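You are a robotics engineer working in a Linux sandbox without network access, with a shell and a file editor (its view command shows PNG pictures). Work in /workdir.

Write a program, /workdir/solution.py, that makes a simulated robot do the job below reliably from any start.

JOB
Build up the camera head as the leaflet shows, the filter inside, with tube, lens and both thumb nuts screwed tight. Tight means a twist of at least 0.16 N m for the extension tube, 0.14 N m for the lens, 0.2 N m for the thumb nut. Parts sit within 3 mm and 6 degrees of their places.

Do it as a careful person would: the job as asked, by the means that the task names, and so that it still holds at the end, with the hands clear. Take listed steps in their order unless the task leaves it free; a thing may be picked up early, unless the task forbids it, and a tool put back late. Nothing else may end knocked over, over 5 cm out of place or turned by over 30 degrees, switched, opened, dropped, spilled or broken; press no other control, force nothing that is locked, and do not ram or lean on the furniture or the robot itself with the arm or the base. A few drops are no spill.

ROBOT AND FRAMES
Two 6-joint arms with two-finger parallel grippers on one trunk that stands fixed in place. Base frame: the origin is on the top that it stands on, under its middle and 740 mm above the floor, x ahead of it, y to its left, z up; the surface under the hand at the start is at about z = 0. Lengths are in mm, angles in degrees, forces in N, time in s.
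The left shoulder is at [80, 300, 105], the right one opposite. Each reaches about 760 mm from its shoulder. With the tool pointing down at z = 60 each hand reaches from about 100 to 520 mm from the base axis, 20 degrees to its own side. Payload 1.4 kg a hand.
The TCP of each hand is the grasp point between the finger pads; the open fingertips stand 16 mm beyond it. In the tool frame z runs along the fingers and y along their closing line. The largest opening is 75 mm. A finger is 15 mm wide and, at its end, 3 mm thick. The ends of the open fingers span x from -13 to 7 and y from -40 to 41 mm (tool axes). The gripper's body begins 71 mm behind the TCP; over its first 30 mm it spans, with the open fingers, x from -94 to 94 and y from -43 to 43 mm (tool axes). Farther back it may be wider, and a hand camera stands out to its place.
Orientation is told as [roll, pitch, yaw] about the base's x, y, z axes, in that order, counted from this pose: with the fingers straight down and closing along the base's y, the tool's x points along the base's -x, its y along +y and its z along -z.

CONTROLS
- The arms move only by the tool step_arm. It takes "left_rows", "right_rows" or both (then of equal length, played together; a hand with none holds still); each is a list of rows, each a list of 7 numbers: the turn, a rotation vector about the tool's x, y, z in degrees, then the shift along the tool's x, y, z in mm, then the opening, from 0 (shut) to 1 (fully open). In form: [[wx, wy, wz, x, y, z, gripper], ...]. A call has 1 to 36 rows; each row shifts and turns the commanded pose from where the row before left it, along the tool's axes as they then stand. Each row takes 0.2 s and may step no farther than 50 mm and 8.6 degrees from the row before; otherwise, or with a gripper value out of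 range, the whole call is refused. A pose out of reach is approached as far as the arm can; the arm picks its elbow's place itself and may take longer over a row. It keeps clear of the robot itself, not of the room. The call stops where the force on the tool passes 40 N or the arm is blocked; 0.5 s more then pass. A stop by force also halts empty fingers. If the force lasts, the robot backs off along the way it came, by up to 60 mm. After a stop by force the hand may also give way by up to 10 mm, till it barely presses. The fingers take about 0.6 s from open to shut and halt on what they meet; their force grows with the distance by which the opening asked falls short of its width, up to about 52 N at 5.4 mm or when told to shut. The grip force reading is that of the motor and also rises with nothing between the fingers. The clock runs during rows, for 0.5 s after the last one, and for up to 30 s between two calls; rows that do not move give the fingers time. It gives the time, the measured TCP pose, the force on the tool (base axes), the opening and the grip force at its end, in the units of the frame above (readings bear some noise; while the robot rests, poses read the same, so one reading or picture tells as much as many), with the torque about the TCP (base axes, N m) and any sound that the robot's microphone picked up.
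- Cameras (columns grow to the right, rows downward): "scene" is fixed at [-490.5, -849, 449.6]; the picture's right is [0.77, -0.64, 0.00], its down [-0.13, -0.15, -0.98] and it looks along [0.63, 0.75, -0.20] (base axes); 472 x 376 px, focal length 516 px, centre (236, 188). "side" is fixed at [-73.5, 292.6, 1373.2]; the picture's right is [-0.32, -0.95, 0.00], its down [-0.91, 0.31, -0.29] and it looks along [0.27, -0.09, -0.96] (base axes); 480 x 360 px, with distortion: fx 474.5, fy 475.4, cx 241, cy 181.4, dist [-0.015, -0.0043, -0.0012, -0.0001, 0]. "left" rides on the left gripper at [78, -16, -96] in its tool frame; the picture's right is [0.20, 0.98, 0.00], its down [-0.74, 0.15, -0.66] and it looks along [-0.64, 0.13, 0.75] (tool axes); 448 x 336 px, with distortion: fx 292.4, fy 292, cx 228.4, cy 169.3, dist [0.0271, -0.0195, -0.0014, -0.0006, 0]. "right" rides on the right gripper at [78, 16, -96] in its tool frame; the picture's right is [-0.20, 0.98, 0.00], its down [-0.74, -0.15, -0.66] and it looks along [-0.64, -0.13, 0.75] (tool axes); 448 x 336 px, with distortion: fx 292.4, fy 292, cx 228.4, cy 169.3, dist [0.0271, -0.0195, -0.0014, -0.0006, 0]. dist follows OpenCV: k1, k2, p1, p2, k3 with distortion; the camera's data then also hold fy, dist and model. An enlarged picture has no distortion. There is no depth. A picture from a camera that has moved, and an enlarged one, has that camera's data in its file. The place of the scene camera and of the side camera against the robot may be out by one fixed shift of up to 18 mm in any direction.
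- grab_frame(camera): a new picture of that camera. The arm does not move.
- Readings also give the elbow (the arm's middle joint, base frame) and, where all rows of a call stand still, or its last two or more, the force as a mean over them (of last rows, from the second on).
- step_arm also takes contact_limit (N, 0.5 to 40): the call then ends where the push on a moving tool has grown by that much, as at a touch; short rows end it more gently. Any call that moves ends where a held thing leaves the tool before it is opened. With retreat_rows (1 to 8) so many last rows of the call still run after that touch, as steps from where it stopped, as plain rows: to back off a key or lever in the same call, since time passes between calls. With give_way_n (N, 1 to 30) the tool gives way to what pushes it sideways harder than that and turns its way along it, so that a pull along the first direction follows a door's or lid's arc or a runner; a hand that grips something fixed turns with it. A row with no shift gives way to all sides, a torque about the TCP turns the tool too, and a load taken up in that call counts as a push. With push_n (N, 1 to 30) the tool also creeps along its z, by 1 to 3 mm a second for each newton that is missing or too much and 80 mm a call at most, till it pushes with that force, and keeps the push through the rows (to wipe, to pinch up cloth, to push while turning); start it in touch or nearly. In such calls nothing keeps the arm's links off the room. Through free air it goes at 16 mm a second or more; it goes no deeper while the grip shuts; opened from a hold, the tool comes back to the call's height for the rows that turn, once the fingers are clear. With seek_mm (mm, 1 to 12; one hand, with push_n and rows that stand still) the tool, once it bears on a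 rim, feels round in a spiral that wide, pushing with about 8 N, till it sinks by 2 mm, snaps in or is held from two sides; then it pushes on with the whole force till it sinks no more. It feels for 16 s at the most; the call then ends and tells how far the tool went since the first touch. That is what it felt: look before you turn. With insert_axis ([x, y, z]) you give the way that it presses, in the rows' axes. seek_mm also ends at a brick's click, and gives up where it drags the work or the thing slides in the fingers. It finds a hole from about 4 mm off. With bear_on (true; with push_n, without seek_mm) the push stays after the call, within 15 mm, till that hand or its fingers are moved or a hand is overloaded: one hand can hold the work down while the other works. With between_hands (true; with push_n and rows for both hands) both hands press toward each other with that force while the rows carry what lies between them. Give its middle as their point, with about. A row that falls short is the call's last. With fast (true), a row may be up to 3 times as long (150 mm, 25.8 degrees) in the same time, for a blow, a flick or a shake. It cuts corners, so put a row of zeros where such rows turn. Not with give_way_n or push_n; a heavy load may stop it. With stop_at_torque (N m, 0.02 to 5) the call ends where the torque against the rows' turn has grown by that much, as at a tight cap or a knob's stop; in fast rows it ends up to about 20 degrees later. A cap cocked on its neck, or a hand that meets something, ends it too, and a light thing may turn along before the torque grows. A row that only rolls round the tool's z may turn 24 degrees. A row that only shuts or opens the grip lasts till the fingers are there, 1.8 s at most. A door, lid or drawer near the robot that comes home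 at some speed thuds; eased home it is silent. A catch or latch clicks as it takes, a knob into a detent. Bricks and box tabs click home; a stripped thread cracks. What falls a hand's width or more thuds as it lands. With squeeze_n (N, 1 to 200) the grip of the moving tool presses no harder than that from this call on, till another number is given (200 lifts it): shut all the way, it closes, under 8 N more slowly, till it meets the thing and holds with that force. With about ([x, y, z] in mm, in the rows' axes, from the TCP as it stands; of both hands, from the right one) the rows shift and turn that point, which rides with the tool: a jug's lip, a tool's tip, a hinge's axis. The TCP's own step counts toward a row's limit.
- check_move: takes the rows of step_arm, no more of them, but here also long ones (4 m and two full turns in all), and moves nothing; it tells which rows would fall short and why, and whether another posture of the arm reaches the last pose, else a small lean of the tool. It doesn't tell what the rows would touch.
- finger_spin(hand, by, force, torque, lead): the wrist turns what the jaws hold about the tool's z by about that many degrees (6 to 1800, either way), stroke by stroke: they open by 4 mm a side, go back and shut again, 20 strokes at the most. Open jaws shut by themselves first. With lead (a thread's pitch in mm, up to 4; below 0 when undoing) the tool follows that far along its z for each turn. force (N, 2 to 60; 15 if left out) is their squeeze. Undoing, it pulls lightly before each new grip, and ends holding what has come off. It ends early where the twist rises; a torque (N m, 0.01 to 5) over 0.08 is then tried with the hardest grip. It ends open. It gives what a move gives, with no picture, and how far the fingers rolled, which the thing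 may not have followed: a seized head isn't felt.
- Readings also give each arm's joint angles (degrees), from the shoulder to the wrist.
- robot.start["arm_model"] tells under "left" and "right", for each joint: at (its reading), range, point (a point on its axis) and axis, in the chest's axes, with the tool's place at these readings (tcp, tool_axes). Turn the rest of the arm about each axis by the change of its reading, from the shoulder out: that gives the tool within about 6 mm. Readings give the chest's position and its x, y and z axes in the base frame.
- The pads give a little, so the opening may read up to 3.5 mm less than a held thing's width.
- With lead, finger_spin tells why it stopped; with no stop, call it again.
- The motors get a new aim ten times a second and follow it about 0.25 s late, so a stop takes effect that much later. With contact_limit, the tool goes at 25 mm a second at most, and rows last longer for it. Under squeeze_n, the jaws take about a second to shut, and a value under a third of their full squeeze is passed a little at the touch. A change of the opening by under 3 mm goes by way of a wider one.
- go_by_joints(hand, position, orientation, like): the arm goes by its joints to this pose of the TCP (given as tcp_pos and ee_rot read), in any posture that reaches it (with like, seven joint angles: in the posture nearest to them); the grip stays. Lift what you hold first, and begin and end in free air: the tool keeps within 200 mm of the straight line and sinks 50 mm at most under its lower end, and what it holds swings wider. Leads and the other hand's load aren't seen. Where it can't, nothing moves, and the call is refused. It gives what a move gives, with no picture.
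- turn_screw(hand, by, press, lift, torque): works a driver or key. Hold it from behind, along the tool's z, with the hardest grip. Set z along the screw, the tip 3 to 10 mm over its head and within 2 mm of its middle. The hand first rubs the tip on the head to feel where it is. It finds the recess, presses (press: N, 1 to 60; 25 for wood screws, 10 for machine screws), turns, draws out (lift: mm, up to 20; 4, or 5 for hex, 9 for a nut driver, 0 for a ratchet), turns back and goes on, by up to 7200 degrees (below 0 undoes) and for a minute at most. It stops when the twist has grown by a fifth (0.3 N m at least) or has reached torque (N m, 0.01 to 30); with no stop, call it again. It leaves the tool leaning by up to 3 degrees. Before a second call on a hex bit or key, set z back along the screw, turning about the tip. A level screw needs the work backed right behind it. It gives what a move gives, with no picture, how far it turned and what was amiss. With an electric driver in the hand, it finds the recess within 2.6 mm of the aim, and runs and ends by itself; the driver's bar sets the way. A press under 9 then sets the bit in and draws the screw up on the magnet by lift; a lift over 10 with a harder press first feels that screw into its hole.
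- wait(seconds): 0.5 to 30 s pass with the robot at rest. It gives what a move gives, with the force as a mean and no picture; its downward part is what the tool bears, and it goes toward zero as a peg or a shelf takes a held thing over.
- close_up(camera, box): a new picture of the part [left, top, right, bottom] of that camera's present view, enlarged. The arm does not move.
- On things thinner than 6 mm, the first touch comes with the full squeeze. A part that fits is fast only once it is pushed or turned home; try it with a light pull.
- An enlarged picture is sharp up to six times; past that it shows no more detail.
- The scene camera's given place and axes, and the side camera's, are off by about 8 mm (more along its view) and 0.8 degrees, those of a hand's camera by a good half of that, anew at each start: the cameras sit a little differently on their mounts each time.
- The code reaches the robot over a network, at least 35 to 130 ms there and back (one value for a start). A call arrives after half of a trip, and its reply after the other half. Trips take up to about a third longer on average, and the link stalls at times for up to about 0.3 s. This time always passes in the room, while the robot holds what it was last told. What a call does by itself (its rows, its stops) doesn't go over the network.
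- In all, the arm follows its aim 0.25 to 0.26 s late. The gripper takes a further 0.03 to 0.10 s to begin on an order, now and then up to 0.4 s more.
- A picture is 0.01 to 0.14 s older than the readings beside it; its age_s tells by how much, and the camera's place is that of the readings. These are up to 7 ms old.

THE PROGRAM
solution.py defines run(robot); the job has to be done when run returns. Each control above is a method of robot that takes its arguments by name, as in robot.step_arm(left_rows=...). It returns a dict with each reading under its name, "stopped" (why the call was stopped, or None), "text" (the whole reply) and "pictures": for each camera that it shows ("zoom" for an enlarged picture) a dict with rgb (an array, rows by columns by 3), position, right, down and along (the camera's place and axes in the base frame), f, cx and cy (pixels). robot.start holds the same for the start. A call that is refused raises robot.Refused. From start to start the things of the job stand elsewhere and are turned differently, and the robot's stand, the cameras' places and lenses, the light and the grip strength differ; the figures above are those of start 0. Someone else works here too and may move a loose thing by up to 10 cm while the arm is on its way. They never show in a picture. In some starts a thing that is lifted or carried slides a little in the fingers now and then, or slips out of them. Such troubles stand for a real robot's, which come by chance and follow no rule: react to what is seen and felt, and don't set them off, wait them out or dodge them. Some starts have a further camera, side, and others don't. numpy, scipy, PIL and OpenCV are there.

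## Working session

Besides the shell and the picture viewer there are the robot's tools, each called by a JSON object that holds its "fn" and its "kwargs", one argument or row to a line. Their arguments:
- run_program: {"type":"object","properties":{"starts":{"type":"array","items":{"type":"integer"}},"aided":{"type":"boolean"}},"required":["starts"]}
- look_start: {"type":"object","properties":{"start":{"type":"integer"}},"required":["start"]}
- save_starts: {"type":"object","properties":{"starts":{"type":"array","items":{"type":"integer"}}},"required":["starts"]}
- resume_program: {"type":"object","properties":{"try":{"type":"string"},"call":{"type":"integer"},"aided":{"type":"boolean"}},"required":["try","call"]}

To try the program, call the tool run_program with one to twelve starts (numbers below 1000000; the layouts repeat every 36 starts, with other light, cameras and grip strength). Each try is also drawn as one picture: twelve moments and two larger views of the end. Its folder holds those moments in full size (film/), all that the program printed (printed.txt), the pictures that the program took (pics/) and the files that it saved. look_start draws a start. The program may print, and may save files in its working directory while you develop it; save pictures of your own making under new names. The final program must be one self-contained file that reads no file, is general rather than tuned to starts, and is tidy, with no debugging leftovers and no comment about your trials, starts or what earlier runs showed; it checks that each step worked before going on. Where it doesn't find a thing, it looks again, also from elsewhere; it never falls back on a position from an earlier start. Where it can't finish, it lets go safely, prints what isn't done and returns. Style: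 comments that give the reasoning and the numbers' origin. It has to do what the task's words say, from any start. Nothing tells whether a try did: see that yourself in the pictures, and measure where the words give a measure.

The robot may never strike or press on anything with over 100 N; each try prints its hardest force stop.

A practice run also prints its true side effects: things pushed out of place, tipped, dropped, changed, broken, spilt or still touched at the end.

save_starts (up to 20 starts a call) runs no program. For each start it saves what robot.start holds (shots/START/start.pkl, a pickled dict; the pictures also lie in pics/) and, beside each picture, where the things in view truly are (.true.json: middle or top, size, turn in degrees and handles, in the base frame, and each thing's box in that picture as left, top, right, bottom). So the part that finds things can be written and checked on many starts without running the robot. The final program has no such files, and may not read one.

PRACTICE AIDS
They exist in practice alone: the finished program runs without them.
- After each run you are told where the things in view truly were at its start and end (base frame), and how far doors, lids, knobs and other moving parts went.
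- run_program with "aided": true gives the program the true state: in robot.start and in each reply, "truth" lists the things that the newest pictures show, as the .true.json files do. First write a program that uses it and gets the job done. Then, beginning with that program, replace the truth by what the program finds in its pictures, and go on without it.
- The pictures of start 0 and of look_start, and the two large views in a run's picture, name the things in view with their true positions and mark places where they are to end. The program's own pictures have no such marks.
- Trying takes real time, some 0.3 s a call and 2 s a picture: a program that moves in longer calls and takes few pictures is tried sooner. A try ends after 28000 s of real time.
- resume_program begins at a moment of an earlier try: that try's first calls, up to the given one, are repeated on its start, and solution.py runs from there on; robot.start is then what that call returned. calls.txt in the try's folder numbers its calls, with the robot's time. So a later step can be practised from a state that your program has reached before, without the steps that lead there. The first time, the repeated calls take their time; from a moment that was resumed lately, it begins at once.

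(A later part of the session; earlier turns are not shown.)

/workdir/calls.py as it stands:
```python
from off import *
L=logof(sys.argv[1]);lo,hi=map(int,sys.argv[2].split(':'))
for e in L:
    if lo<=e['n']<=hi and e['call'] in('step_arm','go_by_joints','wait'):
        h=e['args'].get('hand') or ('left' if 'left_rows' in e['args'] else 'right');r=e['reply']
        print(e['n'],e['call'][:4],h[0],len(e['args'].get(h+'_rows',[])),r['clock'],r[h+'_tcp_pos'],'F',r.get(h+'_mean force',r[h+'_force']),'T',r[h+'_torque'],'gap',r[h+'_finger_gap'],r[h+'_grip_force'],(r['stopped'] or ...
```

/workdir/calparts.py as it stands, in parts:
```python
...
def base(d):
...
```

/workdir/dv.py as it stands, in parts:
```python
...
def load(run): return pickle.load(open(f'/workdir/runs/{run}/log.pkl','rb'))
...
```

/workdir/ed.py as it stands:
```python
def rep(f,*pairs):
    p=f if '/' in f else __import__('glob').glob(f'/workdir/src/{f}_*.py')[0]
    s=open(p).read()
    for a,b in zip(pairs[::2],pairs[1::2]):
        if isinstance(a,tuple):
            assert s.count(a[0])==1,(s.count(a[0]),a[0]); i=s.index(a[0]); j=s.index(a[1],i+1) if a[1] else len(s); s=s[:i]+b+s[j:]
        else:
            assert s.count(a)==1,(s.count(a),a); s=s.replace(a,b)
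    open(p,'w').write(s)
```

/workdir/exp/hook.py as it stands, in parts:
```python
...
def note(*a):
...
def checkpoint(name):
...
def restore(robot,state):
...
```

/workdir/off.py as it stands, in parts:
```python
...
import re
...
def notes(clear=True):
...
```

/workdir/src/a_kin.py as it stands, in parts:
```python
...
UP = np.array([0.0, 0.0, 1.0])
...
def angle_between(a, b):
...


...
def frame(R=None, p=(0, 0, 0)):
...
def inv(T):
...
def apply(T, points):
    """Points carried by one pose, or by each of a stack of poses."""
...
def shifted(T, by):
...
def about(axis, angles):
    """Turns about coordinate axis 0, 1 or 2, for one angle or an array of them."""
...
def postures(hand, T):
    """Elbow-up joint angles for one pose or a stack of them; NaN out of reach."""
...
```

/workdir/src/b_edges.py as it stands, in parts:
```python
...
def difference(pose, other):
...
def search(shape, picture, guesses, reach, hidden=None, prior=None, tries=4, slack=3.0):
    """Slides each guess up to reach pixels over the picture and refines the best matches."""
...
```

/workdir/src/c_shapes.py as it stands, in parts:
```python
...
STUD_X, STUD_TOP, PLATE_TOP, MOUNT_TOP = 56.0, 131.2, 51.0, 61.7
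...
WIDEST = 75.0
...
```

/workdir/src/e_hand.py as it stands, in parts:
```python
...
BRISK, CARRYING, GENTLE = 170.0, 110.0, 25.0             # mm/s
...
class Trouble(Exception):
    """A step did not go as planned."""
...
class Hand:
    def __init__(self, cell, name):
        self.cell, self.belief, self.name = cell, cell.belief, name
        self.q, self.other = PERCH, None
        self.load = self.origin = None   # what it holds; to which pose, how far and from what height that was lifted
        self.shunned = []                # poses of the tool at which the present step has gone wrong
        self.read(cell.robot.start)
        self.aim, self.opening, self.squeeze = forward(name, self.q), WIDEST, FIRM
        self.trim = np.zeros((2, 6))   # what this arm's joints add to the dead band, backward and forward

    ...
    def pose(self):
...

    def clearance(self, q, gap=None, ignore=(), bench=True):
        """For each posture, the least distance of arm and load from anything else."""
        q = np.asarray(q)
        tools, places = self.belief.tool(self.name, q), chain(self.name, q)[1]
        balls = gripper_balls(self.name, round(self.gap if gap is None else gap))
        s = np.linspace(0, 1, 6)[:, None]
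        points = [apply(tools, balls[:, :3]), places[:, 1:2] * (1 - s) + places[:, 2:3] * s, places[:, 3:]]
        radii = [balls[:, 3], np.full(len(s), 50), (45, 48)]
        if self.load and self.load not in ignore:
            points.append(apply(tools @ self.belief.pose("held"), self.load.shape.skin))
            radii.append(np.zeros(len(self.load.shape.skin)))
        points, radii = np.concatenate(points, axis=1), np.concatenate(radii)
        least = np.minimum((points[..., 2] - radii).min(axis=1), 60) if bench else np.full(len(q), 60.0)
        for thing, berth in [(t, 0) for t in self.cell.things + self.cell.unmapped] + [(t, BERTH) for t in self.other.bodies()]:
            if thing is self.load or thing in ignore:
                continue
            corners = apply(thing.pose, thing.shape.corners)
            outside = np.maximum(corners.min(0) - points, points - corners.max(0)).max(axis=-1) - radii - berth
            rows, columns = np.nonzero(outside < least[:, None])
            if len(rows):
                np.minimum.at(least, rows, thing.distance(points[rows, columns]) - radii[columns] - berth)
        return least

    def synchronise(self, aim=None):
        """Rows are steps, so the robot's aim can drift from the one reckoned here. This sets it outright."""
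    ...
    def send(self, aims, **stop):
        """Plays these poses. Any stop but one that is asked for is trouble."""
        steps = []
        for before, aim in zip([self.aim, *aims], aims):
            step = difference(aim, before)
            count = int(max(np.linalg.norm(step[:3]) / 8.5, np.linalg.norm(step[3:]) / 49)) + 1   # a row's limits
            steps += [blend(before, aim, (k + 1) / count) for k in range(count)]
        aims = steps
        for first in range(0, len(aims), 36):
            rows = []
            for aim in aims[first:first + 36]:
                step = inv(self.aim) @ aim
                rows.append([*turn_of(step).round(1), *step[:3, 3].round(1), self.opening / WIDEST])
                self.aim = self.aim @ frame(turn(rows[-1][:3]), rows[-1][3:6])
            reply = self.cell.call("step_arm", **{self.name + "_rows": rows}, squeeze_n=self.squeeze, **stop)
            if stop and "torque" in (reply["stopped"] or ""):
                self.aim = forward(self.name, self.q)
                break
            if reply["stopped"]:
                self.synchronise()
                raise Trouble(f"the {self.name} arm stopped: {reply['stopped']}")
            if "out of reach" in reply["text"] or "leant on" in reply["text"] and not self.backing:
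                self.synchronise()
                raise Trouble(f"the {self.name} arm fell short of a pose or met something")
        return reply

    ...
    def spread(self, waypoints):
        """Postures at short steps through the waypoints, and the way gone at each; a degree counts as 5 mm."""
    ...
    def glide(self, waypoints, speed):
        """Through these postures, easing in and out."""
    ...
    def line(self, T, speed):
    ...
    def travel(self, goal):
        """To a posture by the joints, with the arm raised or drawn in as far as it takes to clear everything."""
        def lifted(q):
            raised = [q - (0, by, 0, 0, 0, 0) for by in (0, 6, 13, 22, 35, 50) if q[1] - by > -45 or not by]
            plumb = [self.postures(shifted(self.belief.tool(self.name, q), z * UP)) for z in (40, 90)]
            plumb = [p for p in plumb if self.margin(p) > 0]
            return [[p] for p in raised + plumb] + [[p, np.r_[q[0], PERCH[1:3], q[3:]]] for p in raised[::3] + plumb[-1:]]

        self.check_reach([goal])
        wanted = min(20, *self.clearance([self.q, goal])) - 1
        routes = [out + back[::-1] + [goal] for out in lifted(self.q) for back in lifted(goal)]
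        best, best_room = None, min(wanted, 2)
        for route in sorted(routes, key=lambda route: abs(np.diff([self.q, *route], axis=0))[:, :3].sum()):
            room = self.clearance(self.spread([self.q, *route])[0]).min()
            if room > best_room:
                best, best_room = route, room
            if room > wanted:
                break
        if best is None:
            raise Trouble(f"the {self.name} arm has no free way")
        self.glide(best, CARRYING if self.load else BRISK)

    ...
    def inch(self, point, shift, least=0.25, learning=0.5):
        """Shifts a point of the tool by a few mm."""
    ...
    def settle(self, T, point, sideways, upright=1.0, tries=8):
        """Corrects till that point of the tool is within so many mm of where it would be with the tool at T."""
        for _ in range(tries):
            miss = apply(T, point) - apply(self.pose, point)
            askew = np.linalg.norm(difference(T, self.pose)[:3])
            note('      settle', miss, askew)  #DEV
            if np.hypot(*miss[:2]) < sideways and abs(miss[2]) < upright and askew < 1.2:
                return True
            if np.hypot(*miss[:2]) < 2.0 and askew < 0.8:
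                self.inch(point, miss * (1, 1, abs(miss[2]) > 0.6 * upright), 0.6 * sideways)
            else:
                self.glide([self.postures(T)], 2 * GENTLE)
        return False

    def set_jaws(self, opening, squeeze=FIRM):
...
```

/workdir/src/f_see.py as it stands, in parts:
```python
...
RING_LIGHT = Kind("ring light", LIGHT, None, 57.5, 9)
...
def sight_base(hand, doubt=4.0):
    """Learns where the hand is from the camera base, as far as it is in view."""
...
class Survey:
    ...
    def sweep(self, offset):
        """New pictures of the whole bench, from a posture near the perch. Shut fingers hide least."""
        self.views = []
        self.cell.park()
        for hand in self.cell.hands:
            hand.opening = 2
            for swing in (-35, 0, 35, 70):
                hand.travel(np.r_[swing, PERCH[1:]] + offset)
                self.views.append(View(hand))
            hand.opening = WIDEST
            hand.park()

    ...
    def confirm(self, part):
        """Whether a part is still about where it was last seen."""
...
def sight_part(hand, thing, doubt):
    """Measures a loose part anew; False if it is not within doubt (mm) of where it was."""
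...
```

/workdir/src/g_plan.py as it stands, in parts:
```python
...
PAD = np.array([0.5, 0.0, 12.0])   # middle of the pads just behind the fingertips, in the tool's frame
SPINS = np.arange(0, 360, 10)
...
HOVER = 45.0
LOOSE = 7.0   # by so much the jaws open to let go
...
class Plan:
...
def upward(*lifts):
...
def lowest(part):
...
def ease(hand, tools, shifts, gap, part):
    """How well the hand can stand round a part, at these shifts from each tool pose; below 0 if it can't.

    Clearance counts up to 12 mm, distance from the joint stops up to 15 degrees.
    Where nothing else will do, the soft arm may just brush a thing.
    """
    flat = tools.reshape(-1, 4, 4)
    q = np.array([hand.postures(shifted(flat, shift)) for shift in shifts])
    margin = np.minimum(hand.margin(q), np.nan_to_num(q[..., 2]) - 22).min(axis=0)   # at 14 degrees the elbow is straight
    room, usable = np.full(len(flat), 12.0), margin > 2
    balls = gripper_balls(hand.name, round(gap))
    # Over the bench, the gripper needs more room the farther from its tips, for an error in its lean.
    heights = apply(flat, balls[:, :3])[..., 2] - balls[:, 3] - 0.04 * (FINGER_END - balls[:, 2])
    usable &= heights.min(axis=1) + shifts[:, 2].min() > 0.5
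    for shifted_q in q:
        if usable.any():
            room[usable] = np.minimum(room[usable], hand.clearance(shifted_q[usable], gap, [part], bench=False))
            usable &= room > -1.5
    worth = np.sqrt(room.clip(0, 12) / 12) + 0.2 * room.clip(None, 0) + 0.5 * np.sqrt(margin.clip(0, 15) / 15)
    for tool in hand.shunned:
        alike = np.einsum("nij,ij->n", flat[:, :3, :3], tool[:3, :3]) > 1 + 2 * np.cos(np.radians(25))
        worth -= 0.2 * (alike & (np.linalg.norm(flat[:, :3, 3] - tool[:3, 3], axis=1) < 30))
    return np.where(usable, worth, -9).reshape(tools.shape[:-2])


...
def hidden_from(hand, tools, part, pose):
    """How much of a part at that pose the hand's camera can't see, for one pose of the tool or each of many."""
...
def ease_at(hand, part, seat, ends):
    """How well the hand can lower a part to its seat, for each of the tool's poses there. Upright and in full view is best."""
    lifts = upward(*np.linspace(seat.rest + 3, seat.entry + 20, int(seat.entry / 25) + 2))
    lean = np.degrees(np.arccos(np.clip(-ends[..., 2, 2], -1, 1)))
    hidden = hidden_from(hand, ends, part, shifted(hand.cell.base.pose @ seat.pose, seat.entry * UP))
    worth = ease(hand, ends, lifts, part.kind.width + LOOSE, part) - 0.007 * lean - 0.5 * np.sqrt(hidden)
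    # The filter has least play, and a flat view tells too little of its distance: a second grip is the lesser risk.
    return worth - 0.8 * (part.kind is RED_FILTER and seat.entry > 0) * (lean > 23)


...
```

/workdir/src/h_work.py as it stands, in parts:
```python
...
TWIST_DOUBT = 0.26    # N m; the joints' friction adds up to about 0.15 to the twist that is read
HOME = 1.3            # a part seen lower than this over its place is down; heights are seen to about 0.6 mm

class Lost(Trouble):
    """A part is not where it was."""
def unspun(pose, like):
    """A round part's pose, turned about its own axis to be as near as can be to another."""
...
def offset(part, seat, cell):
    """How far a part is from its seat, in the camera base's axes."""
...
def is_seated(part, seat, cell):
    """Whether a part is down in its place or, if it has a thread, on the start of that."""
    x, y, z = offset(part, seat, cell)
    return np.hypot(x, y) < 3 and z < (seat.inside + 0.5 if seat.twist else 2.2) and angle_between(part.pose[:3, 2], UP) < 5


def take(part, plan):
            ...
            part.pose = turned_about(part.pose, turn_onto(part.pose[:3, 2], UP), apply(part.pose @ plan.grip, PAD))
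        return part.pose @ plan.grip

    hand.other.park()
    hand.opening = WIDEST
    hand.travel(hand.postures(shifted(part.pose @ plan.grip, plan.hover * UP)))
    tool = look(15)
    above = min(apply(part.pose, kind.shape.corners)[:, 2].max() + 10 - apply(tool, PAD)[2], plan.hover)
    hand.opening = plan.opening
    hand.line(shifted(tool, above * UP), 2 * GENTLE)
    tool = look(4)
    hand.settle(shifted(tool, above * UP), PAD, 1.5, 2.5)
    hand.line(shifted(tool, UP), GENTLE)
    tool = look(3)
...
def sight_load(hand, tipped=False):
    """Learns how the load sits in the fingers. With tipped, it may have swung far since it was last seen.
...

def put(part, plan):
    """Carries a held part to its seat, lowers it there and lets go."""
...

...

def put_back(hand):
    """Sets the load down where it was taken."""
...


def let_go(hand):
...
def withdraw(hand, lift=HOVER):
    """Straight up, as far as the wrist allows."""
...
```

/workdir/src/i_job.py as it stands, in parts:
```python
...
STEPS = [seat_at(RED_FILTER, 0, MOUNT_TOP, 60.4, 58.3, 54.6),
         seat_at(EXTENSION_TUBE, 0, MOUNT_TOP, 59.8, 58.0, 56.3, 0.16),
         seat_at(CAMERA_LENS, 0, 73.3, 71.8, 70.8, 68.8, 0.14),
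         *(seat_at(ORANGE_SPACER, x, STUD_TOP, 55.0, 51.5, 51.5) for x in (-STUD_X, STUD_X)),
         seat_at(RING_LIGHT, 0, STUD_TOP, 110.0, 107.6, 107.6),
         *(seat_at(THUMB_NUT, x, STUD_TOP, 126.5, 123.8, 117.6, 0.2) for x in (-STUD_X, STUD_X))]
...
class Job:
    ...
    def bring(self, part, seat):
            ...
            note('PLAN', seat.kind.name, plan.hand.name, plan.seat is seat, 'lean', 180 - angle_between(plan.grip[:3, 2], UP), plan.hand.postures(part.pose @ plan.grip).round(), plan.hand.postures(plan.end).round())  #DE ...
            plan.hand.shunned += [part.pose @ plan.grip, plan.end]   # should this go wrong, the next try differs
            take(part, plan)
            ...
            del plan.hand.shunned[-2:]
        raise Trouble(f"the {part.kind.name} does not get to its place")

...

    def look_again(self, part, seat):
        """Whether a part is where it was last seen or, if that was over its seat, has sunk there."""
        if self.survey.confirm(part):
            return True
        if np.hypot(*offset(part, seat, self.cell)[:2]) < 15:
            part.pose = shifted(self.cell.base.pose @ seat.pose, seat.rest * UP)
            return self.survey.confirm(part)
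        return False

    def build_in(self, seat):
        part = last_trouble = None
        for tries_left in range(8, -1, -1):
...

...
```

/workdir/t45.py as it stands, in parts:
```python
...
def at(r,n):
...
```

```bash
cd /workdir; python3 - <<'E'
from ed import rep
rep('e','''            if "out of reach" in reply["text"] or "leant on" in reply["text"] and not self.backing:
                self.synchronise()
                raise Trouble(f"the {self.name} arm fell short of a pose or met something")
''','''''',
'''            if reply["stopped"]:
                self.synchronise()
                raise Trouble(f"the {self.name} arm stopped: {reply['stopped']}")
''','''            backing_off, self.leaning = self.leaning, "leant on" in reply["text"]
            if reply["stopped"] or "out of reach" in reply["text"] or self.leaning and not backing_off:
                self.synchronise()
                raise Trouble(f"the {self.name} arm {reply['stopped'] or 'fell short of a pose or met something'}")
''',
'''        self.shunned = []                # poses of the tool at which the present step has gone wrong
''','''        self.shunned = []                # poses of the tool at which the present step has gone wrong
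        self.leaning = False             # whether a link touched something in the last move
''',
'''        for _ in range(tries):
            miss = apply(T, point) - apply(self.pose, point)
''','''        for done in range(tries):
            miss = apply(T, point) - apply(self.pose, point)
''',
'''                return True
            if np.hypot(*miss[:2]) < 2.0 and askew < 0.8:''','''                return
            if done > 1 and np.linalg.norm(miss) > 10:   # more than friction accounts for
                raise Trouble(f"something is in the {self.name} hand's way")
            if np.hypot(*miss[:2]) < 2.0 and askew < 0.8:''',
'''                self.glide([self.postures(T)], 2 * GENTLE)
        return False
''','''                self.glide([self.postures(T)], 2 * GENTLE)
''',
'''        wanted = min(20, *self.clearance([self.q, goal])) - 1
''','''        gap = self.gap if self.load else self.opening
        wanted = min(20, *self.clearance([self.q, goal], gap)) - 1
''',
'''self.clearance(self.spread([self.q, *route])[0]).min()''','''self.clearance(self.spread([self.q, *route])[0], gap).min()''',
'''    def clearance(self, q, gap=None, ignore=(), bench=True):''','''    def clearance(self, q, gap, ignore=(), bench=True):''',
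'''round(self.gap if gap is None else gap)''','''round(gap)''')
rep('g','''        worth -= 0.2 * (alike''','''        worth -= 0.4 * (alike''',
'''    hidden = hidden_from(hand, ends, part, shifted(hand.cell.base.pose @ seat.pose, seat.entry * UP))
    worth = ease(hand, ends, lifts, part.kind.width + LOOSE, part) - 0.007 * lean - 0.5 * np.sqrt(hidden)
''','''    worth = ease(hand, ends, lifts, part.kind.width + LOOSE, part) - 0.007 * lean
    for lift, weight in zip(upward(seat.entry, 0), (0.4, 0.25)):
        worth -= weight * np.sqrt(hidden_from(hand, shifted(ends, lift), part, shifted(hand.cell.base.pose @ seat.pose, lift)))
''')
rep('h','''    x, y, z = offset(part, seat, cell)
    return np.hypot(x, y) < 3 and z <''','''    x, y, z = offset(part, seat, cell)
    if not seat.entry:   # a place on the bench
        return np.hypot(x, y) < 15
    return np.hypot(x, y) < 3 and z <''',
'''    hand.opening = WIDEST
    hand.travel(hand.postures(shifted(part.pose @ plan.grip, plan.hover * UP)))''','''    hand.opening = plan.opening
    hand.travel(hand.postures(shifted(part.pose @ plan.grip, plan.hover * UP)))''',
'''    hand.opening = plan.opening
    hand.line(shifted(tool, above * UP), 2 * GENTLE)''','''    hand.line(shifted(tool, above * UP), 2 * GENTLE)''',
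('def put(part, plan):','def put_back(hand):'),'''class Putting:
    """Carries a held part to its seat, lowers it there and lets go."""

    def __init__(self, part, plan):
        self.part, self.hand, self.seat, self.end = part, plan.hand, plan.seat, plan.end
        self.cell = plan.hand.cell

    @property
    def held(self):
        return self.cell.belief.pose("held")

    @property
    def goal(self):
        return self.cell.base.pose @ self.seat.pose

    @property
    def height(self):
        return offset(self.part, self.seat, self.cell)[2]

    def tool_at(self, lift):
        goal, planned = self.goal, self.end @ self.held
        if self.part.kind is not RING_LIGHT:
            goal = unspun(goal, planned)
        elif goal[:3, 0] @ planned[:3, 0] < 0:
            goal = goal @ frame(about(2, 180))
        return shifted(goal, lift * UP) @ inv(self.held)

    def carry(self):
        hand, part, seat = self.hand, self.part, self.seat
        hand.travel(hand.postures(self.tool_at(seat.entry + 20)))
        if seat.entry:
            sight_base(hand)
        sight_load(hand, tipped=True)
        if ease_at(hand, part, seat, self.tool_at(0)) < -1:   # it has shifted in the fingers: come from another side
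            spins = np.array([0, 180]) if part.kind is RING_LIGHT else SPINS
            ends = self.goal @ frame(about(2, spins)) @ inv(self.held)
            worth = ease_at(hand, part, seat, ends)
            note('SHIFTED', worth.max())  #DEV
            if worth.max() < -1:
                raise Trouble(f"the {part.kind.name} has shifted too far in the fingers")
            self.end = ends[worth.argmax()]
            hand.travel(hand.postures(self.tool_at(seat.entry + 20)))

    def line_up(self):
        for _ in range(4):
            self.hand.settle(self.tool_at(self.seat.entry + 2.5), self.held[:3, 3], 0.4)
            sight_base(self.hand)
            sight_load(self.hand)
            x, y, z = offset(self.part, self.seat, self.cell)
            note('OFFER', np.array([x, y, z - self.seat.entry]), 'askew', difference(self.tool_at(0), self.hand.pose)[:3])  #DEV
            if np.hypot(x, y) < 0.7 and z < self.seat.entry + 4:
                break

    def lower(self):
        """Down till the part sinks no more. The arm gives by about 1 mm a newton, so short steps are gentle."""
        seat, stalls = self.seat, 0
        while stalls < (2 if self.height > seat.rest + 0.8 else 1) and self.height > seat.rest - 1.5:
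            before = self.height
            if seat.rest + 7 < before < seat.entry - 3:   # sliding down a stud
                self.hand.line(self.tool_at(max(before - min(seat.entry - before + 4, 20), seat.rest + 2)), GENTLE)
            else:
                self.hand.inch(self.held[:3, 3], -(4 + 1.5 * stalls) * UP, learning=0)
            stalls = 0 if self.height < before - 0.5 else stalls + 1
            note('LOWER', offset(self.part, seat, self.cell), self.cell.last[self.hand.name + '_force'])  #DEV

    def feel_round(self):
        """Slides the part to and fro over the middle of its seat, each time another way and farther, till it sinks.

        Pressing makes the arm shy to one side, so what each slide falls short by is added to the next.
        """
        sunk, shy = max(self.seat.inside, self.height - 4), np.zeros(3)
        for k in range(14):
            goal = self.goal[:3, 3] + about(2, 150 * k)[:, 0] * (0.5 + 0.12 * k) * (k > 0)
            self.hand.inch(self.held[:3, 3], np.r_[(goal + shy - self.part.pose[:3, 3])[:2], -3], learning=0)
            shy = np.clip(shy + SHY * (goal - self.part.pose[:3, 3]), -2.5, 2.5)
            note('FELT', offset(self.part, self.seat, self.cell))  #DEV
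            if self.height < sunk:
                break

    def run(self):
        self.carry()
        for _ in range(3):
            self.hand.line(self.tool_at(self.seat.entry + 4), GENTLE)
            if self.seat.entry:
                self.line_up()
                checkpoint('offered ' + self.part.kind.name)  #DEV
            self.lower()
            if self.height > self.seat.inside:
                self.feel_round()
                self.lower()
            sight_load(self.hand)
            note('DOWN', offset(self.part, self.seat, self.cell))  #DEV
            if self.height < self.seat.inside:
                return let_go(self.hand)
        raise Trouble(f"the {self.part.kind.name} does not go in")


''','''HOME = 1.3 ''','''SHY = 0.5
HOME = 1.3 ''')
rep('i',('''            plan.hand.shunned += [part.pose''','''        raise Trouble(f"the {part.kind.name} does not get to'''),
'''            hand = plan.hand
            hand.shunned.append(part.pose @ plan.grip)   # should this go wrong, the next try differs
            take(part, plan)
            hand.shunned[-1] = plan.end
            Putting(part, plan).run()
            if not (sight_part(hand, part, 8) and is_seated(part, plan.seat, self.cell)):
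                raise Lost(f"the {part.kind.name} does not show where it was put")
            note('PUT', offset(part, plan.seat, self.cell), angle_between(part.pose[:3, 2], UP))  #DEV
            withdraw(hand, max(HOVER, plan.seat.entry - 15))
            hand.shunned.pop()
''',
('''    def look_again(self''','''    def build_in('''),'''    def look_again(self, part, seat):
        """Whether a part that was last seen over the base has sunk into its seat, or else is still where it was."""
        last_seen = part.pose
        if np.hypot(*offset(part, seat, self.cell)[:2]) < 40 and lowest(part) > PLATE_TOP / 2:
            part.pose = shifted(self.cell.base.pose @ seat.pose, seat.rest * UP)
            if self.survey.confirm(part) or self.survey.confirm(part):   # from two sides
                return True
        part.pose = last_seen
        return self.survey.confirm(part)

''')
E
grep -n "clearance(\|\.settle(" src/*.py | cut -c1-160
cat > exp/e14.py <<'E'
def run(robot):
    global SHY
    L=_pickle.load(open('/workdir/runs/024_start156/log.pkl','rb'))
    e=[e for e in L if e['n']==115 and e['call']=='checkpoint'][0];_N[0]=115
    cell=restore(robot,e['state']);cell.unmapped.clear();hand=cell.hands[1];seat=STEPS[0];part=hand.load
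    hand.synchronise()
    P=Putting(part,Plan(hand,seat,None,40,45,np.zeros(3),shifted(hand.pose,-9*UP),1))
    for k in range(12):
        SHY=[0,0.5][k%2]
        hand.line(P.tool_at(seat.entry+6),GENTLE)
        sight_base(hand);sight_load(hand)
        hand.settle(shifted(P.tool_at(seat.entry+2.5),1.4*about(2,60*(k//2))[:,0]),P.held[:3,3],0.4)
        P.lower();a=offset(part,seat,cell);n=_N[0]
        if P.height>seat.inside: P.feel_round()
        print(SHY,a.round(1),_N[0]-n,offset(part,seat,cell).round(1))
E
python3 build.py exp/e14.py
```

```text
src/e_hand.py:120:    def clearance(self, q, gap, ignore=(), bench=True):
src/e_hand.py:219:        wanted = min(20, *self.clearance([self.q, goal], gap)) - 1
src/e_hand.py:223:            room = self.clearance(self.spread([self.q, *route])[0], gap).min()
src/f_see.py:175:        free = hand.clearance(q[first:first + 30], WIDEST) > room
src/g_plan.py:88:            room[usable] = np.minimum(room[usable], hand.clearance(shifted_q[usable], gap, [part], bench=False))
src/h_work.py:57:    hand.settle(shifted(tool, above * UP), PAD, 1.5, 2.5)
src/h_work.py:60:    hand.settle(tool, PAD, 0.8, 0.8)
src/h_work.py:141:            self.hand.settle(self.tool_at(self.seat.entry + 2.5), self.held[:3, 3], 0.4)
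2027 lines
```

{"fn": "resume_program", "kwargs": {
  "try": "024_start156",
  "call": 115
}}

```text
start 156: the program ran to its end; ended at 578 s after 296 calls; force stops 0; side effects: ch filter is still touched; picture: runs/025_start156/film.png
truly, at the start (base frame, mm): red filter middle [316.0, 55.0, 5.0], turned -1.0 degrees; ring light middle [389.0, -43.0, 8.0], turned -21.0 degrees; spacer middle [498.0, 306.0, 28.0], turned -56.0 degrees; spacer middle [517.0, 44.0, 28.0], turned 154.0 degrees; extension tube middle [464.0, 137.0, 9.0], turned 34.0 degrees; lens middle [297.0, 160.0, 19.0], turned -35.0 degrees; thumb nut middle [235.0, -123.0, 8.0], turned -124.0 degrees; thumb nut middle [333.0, -178.0, 8.0], turned -169.0 degrees; optics board middle [370.0, 270.0, 11.0], turned -90.0 degrees; light rest middle [410.0, -170.0, 6.0], turned -90.0 degrees; leaflet middle [662.0, 113.0, 133.0], turned -97.0 degrees; box of nitrile gloves middle [690.0, 580.0, 33.0], turned -86.0 degrees
truly, at the end (base frame, mm): red filter middle [371.0, 52.0, 67.0], turned -13.0 degrees; ring light middle [389.0, -43.0, 8.0], turned -21.0 degrees; spacer middle [498.0, 306.0, 28.0], turned -56.0 degrees; spacer middle [517.0, 44.0, 28.0], turned 154.0 degrees; extension tube middle [464.0, 137.0, 9.0], turned 34.0 degrees; lens middle [297.0, 160.0, 19.0], turned -35.0 degrees; thumb nut middle [235.0, -123.0, 8.0], turned -124.0 degrees; thumb nut middle [333.0, -178.0, 8.0], turned -169.0 degrees; optics board middle [370.0, 270.0, 11.0], turned -90.0 degrees; light rest middle [410.0, -170.0, 6.0], turned -90.0 degrees; leaflet middle [662.0, 113.0, 133.0], turned -97.0 degrees
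0 [-0.2 -2.1  6.2] 14 [ 0.4 -1.7  6.1]
0.5 [-0.6 -1.1  6.5] 14 [ 0.3 -0.1  6.5]
0 [ 1.1 -1.3  6.1] 14 [ 0.6 -1.2  6.7]
0.5 [ 5.7 -3.9  6.5] 14 [-0.2  0.2  7. ]
0 [1.8 1.5 6.5] 14 [ 0.6 -1.4  6.8]
0.5 [1.9 0.3 6.4] 14 [ 0.1 -0.   6.7]
0 [ 0.7 -0.   6.6] 14 [ 0.7 -2.6  7.1]
0.5 [ 1.3 -0.9  6.6] 14 [-0.9 -0.4  7.1]
0 [-1.1  0.1  6.5] 14 [ 1.  -2.2  6.7]
0.5 [-0.9 -0.1  6.7] 14 [-0.6  0.2  6.9]
0 [-0.7 -0.8  6.8] 14 [ 1.5 -2.4  6.9]
0.5 [-1.8 -1.   6.7] 14 [ 1.7 -0.3  6. ]
[411 578s] end real 295.43 cpu 5.17
```

```bash
cd /workdir; python3 - <<'E'
from t45 import *
for n in (114-1,117,119,135,145,161,182):
    cell,h=at('024_start156',n);T=inv(h.pose)
    tops=apply(cell.base.pose,[(-56,0,131),(56,0,131)])
    print(n,h.gap,h.clearance([h.q],h.gap,ignore=[h.load]).round(1),apply(T,tops).round().tolist(),(inv(cell.belief.pose('held'))@np.r_[PAD,1]).round(1))
E
python3 calls.py 024_start156 112:122 | cut -c1-120; python3 see.py 024_start156 114 115 136 -s1.3
```

```text
113 23.5 [3.7] [[35.0, 52.0, -41.0], [-2.0, -53.0, -52.0]] [ 0.  -0.   7.9  1. ]
117 23.5 [0.9] [[35.0, 52.0, -44.0], [-2.0, -53.0, -54.0]] [-0.2 -0.3  6.7  1. ]
119 23.5 [0.4] [[35.0, 53.0, -44.0], [-2.0, -52.0, -55.0]] [-0.2 -0.3  6.7  1. ]
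135 23.5 [0.7] [[34.0, 54.0, -43.0], [-2.0, -51.0, -55.0]] [-0.2 -0.3  6.7  1. ]
145 23.5 [0.8] [[35.0, 54.0, -44.0], [-2.0, -51.0, -54.0]] [-0.2 -0.3  6.7  1. ]
161 23.5 [0.8] [[34.0, 54.0, -44.0], [-3.0, -52.0, -55.0]] [-0.2 -0.3  6.7  1. ]
182 23.5 [1.] [[35.0, 53.0, -44.0], [-2.0, -52.0, -54.0]] [-0.2 -0.3  6.7  1. ]
112 step r 4 206.2 [369.2, 40.6, 79.2] F [-1.4, -1.3, 0.1] T [-0.03, 0.05, 0.01] gap 23.4 23.8 
113 step r 2 207.2 [369.7, 40.1, 79.7] F [1.5, 2.2, -0.5] T [-0.02, 0.01, -0.01] gap 23.4 24.1 
116 step r 4 209.3 [369.6, 40.7, 78.7] F [0.3, -0.7, 1.1] T [-0.01, 0.04, 0.04] gap 23.4 23.9 
117 step r 4 210.8 [369.7, 40.6, 77.0] F [-1.1, -1.1, 3.0] T [0.12, 0.08, 0.05] gap 23.4 23.6 
118 step r 4 212.2 [370.1, 40.3, 77.0] F [0.3, -0.2, 4.3] T [0.06, 0.12, 0.0] gap 23.4 24.1 
119 step r 4 213.6 [370.7, 40.2, 76.6] F [-3.6, -6.5, 1.0] T [0.13, 0.03, 0.03] gap 23.4 23.6 
120 step r 3 214.9 [370.5, 40.3, 76.7] F [-2.5, -3.9, 1.6] T [0.07, -0.05, 0.03] gap 23.4 23.9 
121 step r 3 216.1 [370.5, 40.4, 76.7] F [-2.6, -3.8, 1.1] T [0.06, -0.09, 0.03] gap 23.4 23.9 
122 step r 3 217.3 [370.9, 40.0, 76.9] F [-2.9, -2.7, 1.1] T [0.09, -0.02, -0.03] gap 23.4 23.8 
```

View /workdir/v/a.png

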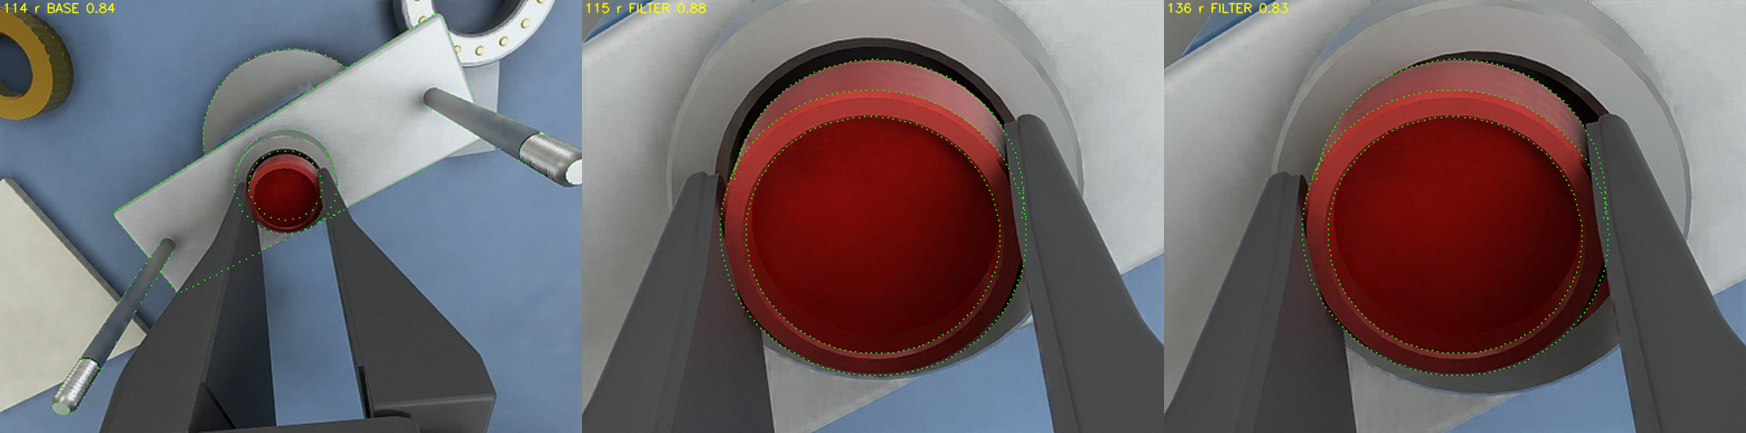

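```bash
cd /workdir; python3 - <<'E'
from ed import rep
rep('g','1.5 * np.sin(np.radians(2 * lean))','1.5 * abs(np.sin(np.radians(2 * lean)))')
E
grep -m2 -E "offered filter|PLAN filter" runs/024_start1{51,62}/notes.txt; grep "offered filter" runs/024_start162/notes.txt
sed -i "s/024_start156/024_start151/; s/==115 and/==NN and/; s/_N\[0\]=115/_N[0]=NN/; s/hand=cell.hands\[1\]/hand=next(h for h in cell.hands if h.load)/; s/range(12)/range(24)/; s/60\*(k\/\/2)/30*(k\/\/2)/" exp/e14.py; n=$(grep -m1 "offered filter" runs/024_start151/notes.txt | sed 's/\[//; s/ .*//'); echo "NN=$n" >> exp/e14.py; echo $n; python3 build.py exp/e14.py
```

```text
runs/024_start151/notes.txt:[96 192s] PLAN filter right True lean 15.00 [42. 52. 53. 64. 96. 34.] [38. 24. 86. 56. 88.  0.]
runs/024_start151/notes.txt:[112 218s] CHECKPOINT offered filter
runs/024_start162/notes.txt:[112 236s] PLAN filter left True lean 20.00 [ 31.  52.  53.  61.  78. -33.] [47. 37. 66. 60. 87. -4.]
runs/024_start162/notes.txt:[147 303s] PLAN filter left True lean 20.00 [25. 53. 51. 61. 98. 24.] [48. 39. 64. 63. 98. 26.]
[177 343s] CHECKPOINT offered filter
112
2028 lines
```

{"fn": "resume_program", "kwargs": {
  "try": "024_start151",
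  "call": 112
}}

```text
start 151: the program ran to its end; ended at 529 s after 287 calls; force stops 0; side effects: ch filter is still touched; picture: runs/026_start151/film.png
truly, at the start (base frame, mm): red filter middle [423.0, 39.0, 5.0], turned 172.0 degrees; ring light middle [374.0, -187.0, 15.0], turned -143.0 degrees; spacer middle [450.0, -90.0, 28.0], turned 97.0 degrees; spacer middle [342.0, 312.0, 7.0], turned 71.0 degrees; extension tube middle [210.0, 115.0, 9.0], turned 78.0 degrees; lens middle [254.0, -108.0, 19.0], turned -144.0 degrees; thumb nut middle [246.0, -27.0, 8.0], turned -138.0 degrees; thumb nut middle [253.0, -404.0, 8.0], turned -133.0 degrees; light rest middle [393.0, -250.0, 6.0], turned -106.0 degrees; optics board middle [417.0, 207.0, 11.0], turned -100.0 degrees; leaflet middle [629.0, -162.0, 133.0], turned -102.0 degrees; box of nitrile gloves middle [690.0, 480.0, 33.0], turned -86.0 degrees
truly, at the end (base frame, mm): red filter middle [370.0, -51.0, 65.0], turned -158.0 degrees; ring light middle [374.0, -187.0, 15.0], turned -143.0 degrees; spacer middle [450.0, -90.0, 28.0], turned 97.0 degrees; spacer middle [342.0, 312.0, 7.0], turned 71.0 degrees; extension tube middle [210.0, 115.0, 9.0], turned 78.0 degrees; lens middle [254.0, -108.0, 19.0], turned -144.0 degrees; thumb nut middle [246.0, -27.0, 8.0], turned -138.0 degrees; thumb nut middle [253.0, -404.0, 8.0], turned -133.0 degrees; light rest middle [393.0, -250.0, 6.0], turned -106.0 degrees; leaflet middle [629.0, -162.0, 133.0], turned -102.0 degrees; optics board middle [417.0, 207.0, 11.0], turned -100.0 degrees
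0 [ 0.4 -1.8  5.4] 0 [ 0.4 -1.8  5.4]
0.5 [ 0.1 -0.8  3.7] 0 [ 0.1 -0.8  3.7]
0 [ 0.6 -1.4  5.2] 0 [ 0.6 -1.4  5.2]
0.5 [ 1.6 -1.4  5.8] 0 [ 1.6 -1.4  5.8]
0 [ 0.5 -0.2  3.8] 0 [ 0.5 -0.2  3.8]
0.5 [ 0.2 -0.7  3.9] 0 [ 0.2 -0.7  3.9]
0 [1.2 0.3 4. ] 0 [1.2 0.3 4. ]
0.5 [1.  0.4 4. ] 0 [1.  0.4 4. ]
0 [ 1.2 -0.   4. ] 0 [ 1.2 -0.   4. ]
0.5 [ 0.8 -0.3  3.7] 0 [ 0.8 -0.3  3.7]
0 [-0.1  1.1  5.3] 0 [-0.1  1.1  5.3]
0.5 [0.8 0.4 4. ] 0 [0.8 0.4 4. ]
0 [ 1.2 -0.5  3.9] 0 [ 1.2 -0.5  3.9]
0.5 [-0.1  1.4  5.6] 0 [-0.1  1.4  5.6]
0 [ 0.4 -0.7  4. ] 0 [ 0.4 -0.7  4. ]
0.5 [-0.2  1.6  5.6] 0 [-0.2  1.6  5.6]
0 [-0.4 -0.4  4.2] 0 [-0.4 -0.4  4.2]
0.5 [-1.5  0.6  5.7] 0 [-1.5  0.6  5.7]
0 [-0.7 -0.6  4.1] 0 [-0.7 -0.6  4.1]
0.5 [-1.3  0.2  5.7] 0 [-1.3  0.2  5.7]
0 [-1.8 -0.3  5.7] 0 [-1.8 -0.3  5.7]
0.5 [-0.8 -0.8  4.1] 0 [-0.8 -0.8  4.1]
0 [-0.1 -1.3  4.1] 0 [-0.1 -1.3  4.1]
0.5 [-0.8 -0.9  4.1] 0 [-0.8 -0.9  4.1]
[399 529s] end real 247.47 cpu 9.26
```

```bash
cd /workdir; cat > t46.py <<'E'
import sys,glob,re,numpy as np,collections
R=collections.defaultdict(list)
for f in sorted(sum([glob.glob(f'/workdir/runs/{a}*/notes.txt') for a in sys.argv[1:]],[])):
    kind=None;down=None
    for l in open(f):
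        m=re.search(r'PLAN (.*) (left|right) (True|False) lean ([\d.]+)',l)
        if m: kind=m[1] if m[3]=='True' else None;down=None
        m=re.search(r'(DOWN|PUT) \[([^\]]*)\] ?([\d.]*)',l)
        if m and kind:
            v=np.array(m[2].split(),float)
            if m[1]=='DOWN': down=v
            elif down is not None: R[kind].append((round(down[2],1),round(v[2],1),round(float(m[3])),f.split('/')[-2][-3:]));down=None
        if 'TROUBLE' in l and kind and down is not None and 'go in' not in l: R[kind].append((round(down[2],1),99,99,f.split('/')[-2][-3:]));down=None
for k,v in R.items():
    v.sort();print(k,len(v),'down pct',np.percentile([x[0] for x in v],[0,10,50,90,100]),' '.join(f'{a}>{b}/{c}({d})' for a,b,c,d in v[-8:]),'| odd',' '.join(f'{a}>{b}/{c}({d})' for a,b,c,d in v if c>=4))
E
python3 t46.py 021 022 023 024
```

```text
filter 45 down pct [2.4  2.96 4.2  5.6  5.8 ] 5.4>-1.3/0(118) 5.4>-0.2/0(117) 5.6>-0.3/0(113) 5.6>-0.2/0(133) 5.7>-0.6/0(137) 5.7>0.2/0(135) 5.8>-0.3/0(112) 5.8>0.8/1(161) | odd 
extension tube 44 down pct [0.4 0.8 1.3 1.6 3.1] 1.5>1.9/0(138) 1.5>2.2/0(116) 1.6>1.7/0(117) 1.6>1.8/0(132) 1.6>1.8/0(164) 1.6>2.0/0(129) 1.8>2.4/0(124) 3.1>1.6/0(154) | odd 
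lens 44 down pct [0.7 1.5 1.8 2.2 2.5] 2.1>2.5/0(142) 2.2>2.2/1(136) 2.2>2.3/0(138) 2.2>2.5/1(127) 2.2>2.8/0(116) 2.4>2.6/1(164) 2.4>2.7/0(111) 2.5>2.7/0(133) | odd 
spacer 85 down pct [-1.2  -0.56  0.    0.8   2.  ] 0.8>1.0/1(142) 0.8>1.1/1(116) 0.8>1.5/0(175) 0.9>1.1/0(163) 0.9>1.2/0(134) 1.2>1.1/1(164) 1.3>1.3/1(136) 2.0>1.2/1(110) | odd -1.2>-2.8/7(159)
ring light 42 down pct [-1.   -0.6   0.1   0.49  1.4 ] 0.4>0.5/0(117) 0.4>0.6/0(142) 0.4>0.6/0(176) 0.5>-2.7/6(120) 0.6>0.4/0(150) 0.6>0.7/0(119) 0.6>0.8/0(110) 1.4>0.3/0(156) | odd 0.5>-2.7/6(120)
thumb nut 78 down pct [5.3 5.8 6.2 6.6 7.2] 6.6>7.2/0(110) 6.6>7.2/0(111) 6.7>6.9/0(164) 6.7>7.0/0(127) 6.8>6.8/1(138) 6.8>7.2/0(116) 6.8>7.3/1(141) 7.2>7.5/2(142) | odd 6.0>6.5/8(154) 6.2>6.4/4(157)
```

```bash
cd /workdir; cat t42.py; for d in runs/02[1-4]*; do head -1 $d/notes.txt; done | sed 's/chi [0-9]*//g' | sort | uniq -c; python3 t42.py 023 024 2>&1 | cut -c1-120 | head -30
```

```text
import glob,re
for d in sorted(glob.glob('runs/02[1-9]_*')):
    t=open(d+'/notes.txt').read();t0=t[:t.index('CHECKPOINT mapped')];t1=t[len(t0):]
    o=[]
    for h in ('left','right'):
        o.append(''.join('+' if 'learn True' in l else ('r' if 'learn False' in l else '-') for l in t0.splitlines() if re.search(rf'^\[(\d+) .*fit \1 {h} (BASE|fingers)',l)))
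    B=[l for l in t1.splitlines() if ' BASE ' in l and 'fit' in l]
    print(d[-3:],*o,f"{sum('learn True' not in l for l in B)}/{len(B)}",end=' | ')
     48 [0 0s] begin | learn True  | learn True 
108 +++++++ +++++++ 17/33 | 109 +++++++ +++++++ 11/28 | 110 +++++++ +++++++ 8/32 | 111 +++++++ +++++++ 6/30 | 112 ++++++
  File "/workdir/t42.py", line 3, in <module>
    t=open(d+'/notes.txt').read();t0=t[:t.index('CHECKPOINT mapped')];t1=t[len(t0):]
                                        ~~~~~~~^^^^^^^^^^^^^^^^^^^^^
ValueError: substring not found
```

```bash
cd /workdir; ./nt 024_start162 "PLAN filter" 40 130 | grep -v " 0.[0-5][0-9] " | head -30; grep -E "TROUBLE|PLAN thumb" runs/024_start176/notes.txt | cut -c1-140;  grep -B8 "TROUBLE" runs/024_start176/notes.txt | cut -c1-140
```

```text
112 PLAN filter left True lean 20.00 [31. 52. 53. 61. 78. -33.] [47. 37. 66. 60. 87. -4.]
114 TROUBLE the filter is not where it was
143 CHECK filter [520. 72. 4.7] left
144 l FILTER 0.97 93 at [531.8 71.1 7.1] tilt 179.45 moved [11.8 -0.9 2.4]
144 l FILTER 0.69 95 at [524.3 68.5 6.4] tilt 97.95 moved [4.3 -3.5 1.7]
147 plans [('left', (2.44)), ('right', (1.5))]
147 PLAN filter left True lean 20.00 [25. 53. 51. 61. 98. 24.] [48. 39. 64. 63. 98. 26.]
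151 settle [-1. 1.12 -1.65] 0.48
154 settle [-0.37 0.8 -6.1] 0.26
155 settle [1.65 -0.8 1.81] 0.80
156 settle [0.75 -0.19 1.9] 0.42
157 settle [0.59 -0.3 0.87] 0.33
158 settle [0.21 -0.2 0.54] 0.24
165 settle [-0.12 -0.23 -0.98] 0.22
167 settle [0.05 -0.69 -1.66] 0.33
168 settle [-0.03 -0.3 2.27] 0.64
[411 852s] PLAN thumb nut right True lean 20.00 [ 26. -23. 146.  52.  70. -61.] [42. 11. 88. 65. 95. 23.]
[413 861s] TROUBLE the thumb nut is not where it was
[421 887s] PLAN thumb nut right True lean 20.00 [  6.  13. 113.  60. 108.  99.] [40. 11. 89. 63. 85. -7.]
[548 1233s] PLAN thumb nut right True lean 25.00 [ 42.  -3. 131.  57. 113.  95.] [53. 26. 69. 64. 98. 24.]
[405 840s] DOWN [-0.36  0.3   0.41] toward camera -0.36
[408 842s]    fit 408 left LIGHT 0.88 299 at [326.3   1.  108.2] tilt 0.32 moved [ 0.1  0.1 -0.2]
[408 842s] PUT [-0.21  0.28  0.59] 0.32
[409 845s] CHECKPOINT set 5
[409 845s] CHECKPOINT done 5
[411 852s] plans [('left', np.float64(2.69)), ('right', np.float64(2.86))]
[411 852s] PLAN thumb nut right True lean 20.00 [ 26. -23. 146.  52.  70. -61.] [42. 11. 88. 65. 95. 23.]
[413 861s]    fit 413 right NUT 0.04 148 at [ 224.4 -192.6    1.8] tilt 5.45 moved [18.6 13.4  2. ]
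[413 861s] TROUBLE the thumb nut is not where it was
```

```bash
cd /workdir; awk -F'[][ ]' '$2>=112 && $2<=150' runs/024_start162/notes.txt | cut -c1-150; grep -n -B6 -A6 "no free way" runs/024_start162/notes.txt | cut -c1-160
```

```text
[112 236s] THING BASE [373.96 -58.85  65.1 ] 88.36 0.00
[112 236s] THING LEAFLET [ 661.07 -136.02  132.5 ] -96.54 0.01
[112 236s] THING BOARD [374.66 166.98  10.82] 88.08 0.02
[112 236s] THING REST [ 406.62 -279.1     5.98] 88.41 0.00
[112 236s] THING LIGHT [ 257.81 -106.92    8.5 ] 148.14 0.23
[112 236s] THING TUBE [121.04  18.68   7.66] -45.55 0.11
[112 236s] THING SPACER [360.74 297.46  28.74] -0.31 0.50
[112 236s] THING SPACER [233.15  15.46  28.39] -0.99 0.56
[112 236s] THING FILTER [490.17  12.44   3.48] 44.12 0.06
[112 236s] THING LENS [232.13 140.66  18.38] -1.33 0.41
[112 236s] THING NUT [ 321.98 -270.79    7.81] -45.06 0.26
[112 236s] THING NUT [423.32 -15.7    6.98] -0.12 0.07
[112 236s] CHECKPOINT found
[112 236s] plans [('left', np.float64(2.44)), ('right', np.float64(2.17))]
[112 236s] PLAN filter left True lean 20.00 [ 31.  52.  53.  61.  78. -33.] [47. 37. 66. 60. 87. -4.]
[114 243s]    fit 114 left FILTER 0.00 208 at [468.6  19.9   1.4] tilt 5.43 moved [-21.5   7.4   2.6]
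[114 243s] TROUBLE the filter is not where it was
[120 257s]    fit 120 left FILTER 0.00 235 at [483.3   4.5  17.3] tilt 3.70 moved [-6.9 -8.  18.5]
[143 298s] CHECK filter [520.   72.    4.7] left
[144 298s]    fit 144 left FILTER 0.96 136 at [531.6  71.1  -2. ] tilt 0.40 moved [11.6 -0.9 -6.7]
[144 298s]    fit 144 left FILTER 0.96 136 at [531.7  71.1  -2.1] tilt 0.43 moved [11.7 -0.9 -6.8]
[144 298s]    fit 144 left FILTER 0.97 93 at [531.8  71.1   7.1] tilt 179.45 moved [11.8 -0.9  2.4]
[144 298s]    fit 144 left FILTER 0.69 95 at [524.3  68.5   6.4] tilt 97.95 moved [ 4.3 -3.5  1.7]
[145 298s]    fit 145 left FILTER 0.95 287 at [530.7  70.7  -0.8] tilt 0.10 moved [-0.9 -0.3  1.2]
[147 303s] plans [('left', np.float64(2.44)), ('right', np.float64(1.5))]
[147 303s] PLAN filter left True lean 20.00 [25. 53. 51. 61. 98. 24.] [48. 39. 64. 63. 98. 26.]
[149 309s]    fit 149 left FILTER 0.95 202 at [532.   71.   -1.8] tilt 0.38 moved [ 1.2  0.3 -1. ]
541-[487 972s]    fit 487 right LIGHT 0.87 299 at [373.3 -58.4 108.2] tilt 0.43 moved [-0.1 -0.2  0.1]
542-[487 972s] PUT [0.02 0.33 0.6 ] 0.43
543-[488 975s] CHECKPOINT set 5
544-[488 975s] CHECKPOINT done 5
545-[490 982s] plans [('left', np.float64(1.95)), ('right', np.float64(2.0))]
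546-[490 982s] PLAN thumb nut right True lean 35.00 [22. 52. 67. 67. 53. 77.] [ 10.   8. 106.  58.  54. 101.]
547:[490 982s] TROUBLE the right arm has no free way
548-[492 991s]    fit 492 right BASE 0.81 179 at [374.6 -59.3  -0.9] tilt 0.67 moved [ 1.  -0.9 -0.9] | learn True chi 16
549-[493 991s]    fit 493 right NUT 0.79 201 at [422.7 -15.1   0.2] tilt 0.13 moved [-0.6  0.6  0.5]
550-[495 996s] plans [('left', np.float64(1.93)), ('right', np.float64(1.69))]
551-[495 996s] PLAN thumb nut left True lean 35.00 [23. 54. 62. 71. 54. 82.] [ 36.  42.  58.  72.  55. 109.]
552-[497 1004s]    fit 497 left NUT 0.75 157 at [422.8 -17.2  -0.8] tilt 0.54 moved [ 0.1 -2.1 -1. ]
553-[499 1006s]    fit 499 left NUT 0.69 191 at [421.8 -17.9  -2.8] tilt 1.23 moved [-0.9 -0.8 -2. ]
```

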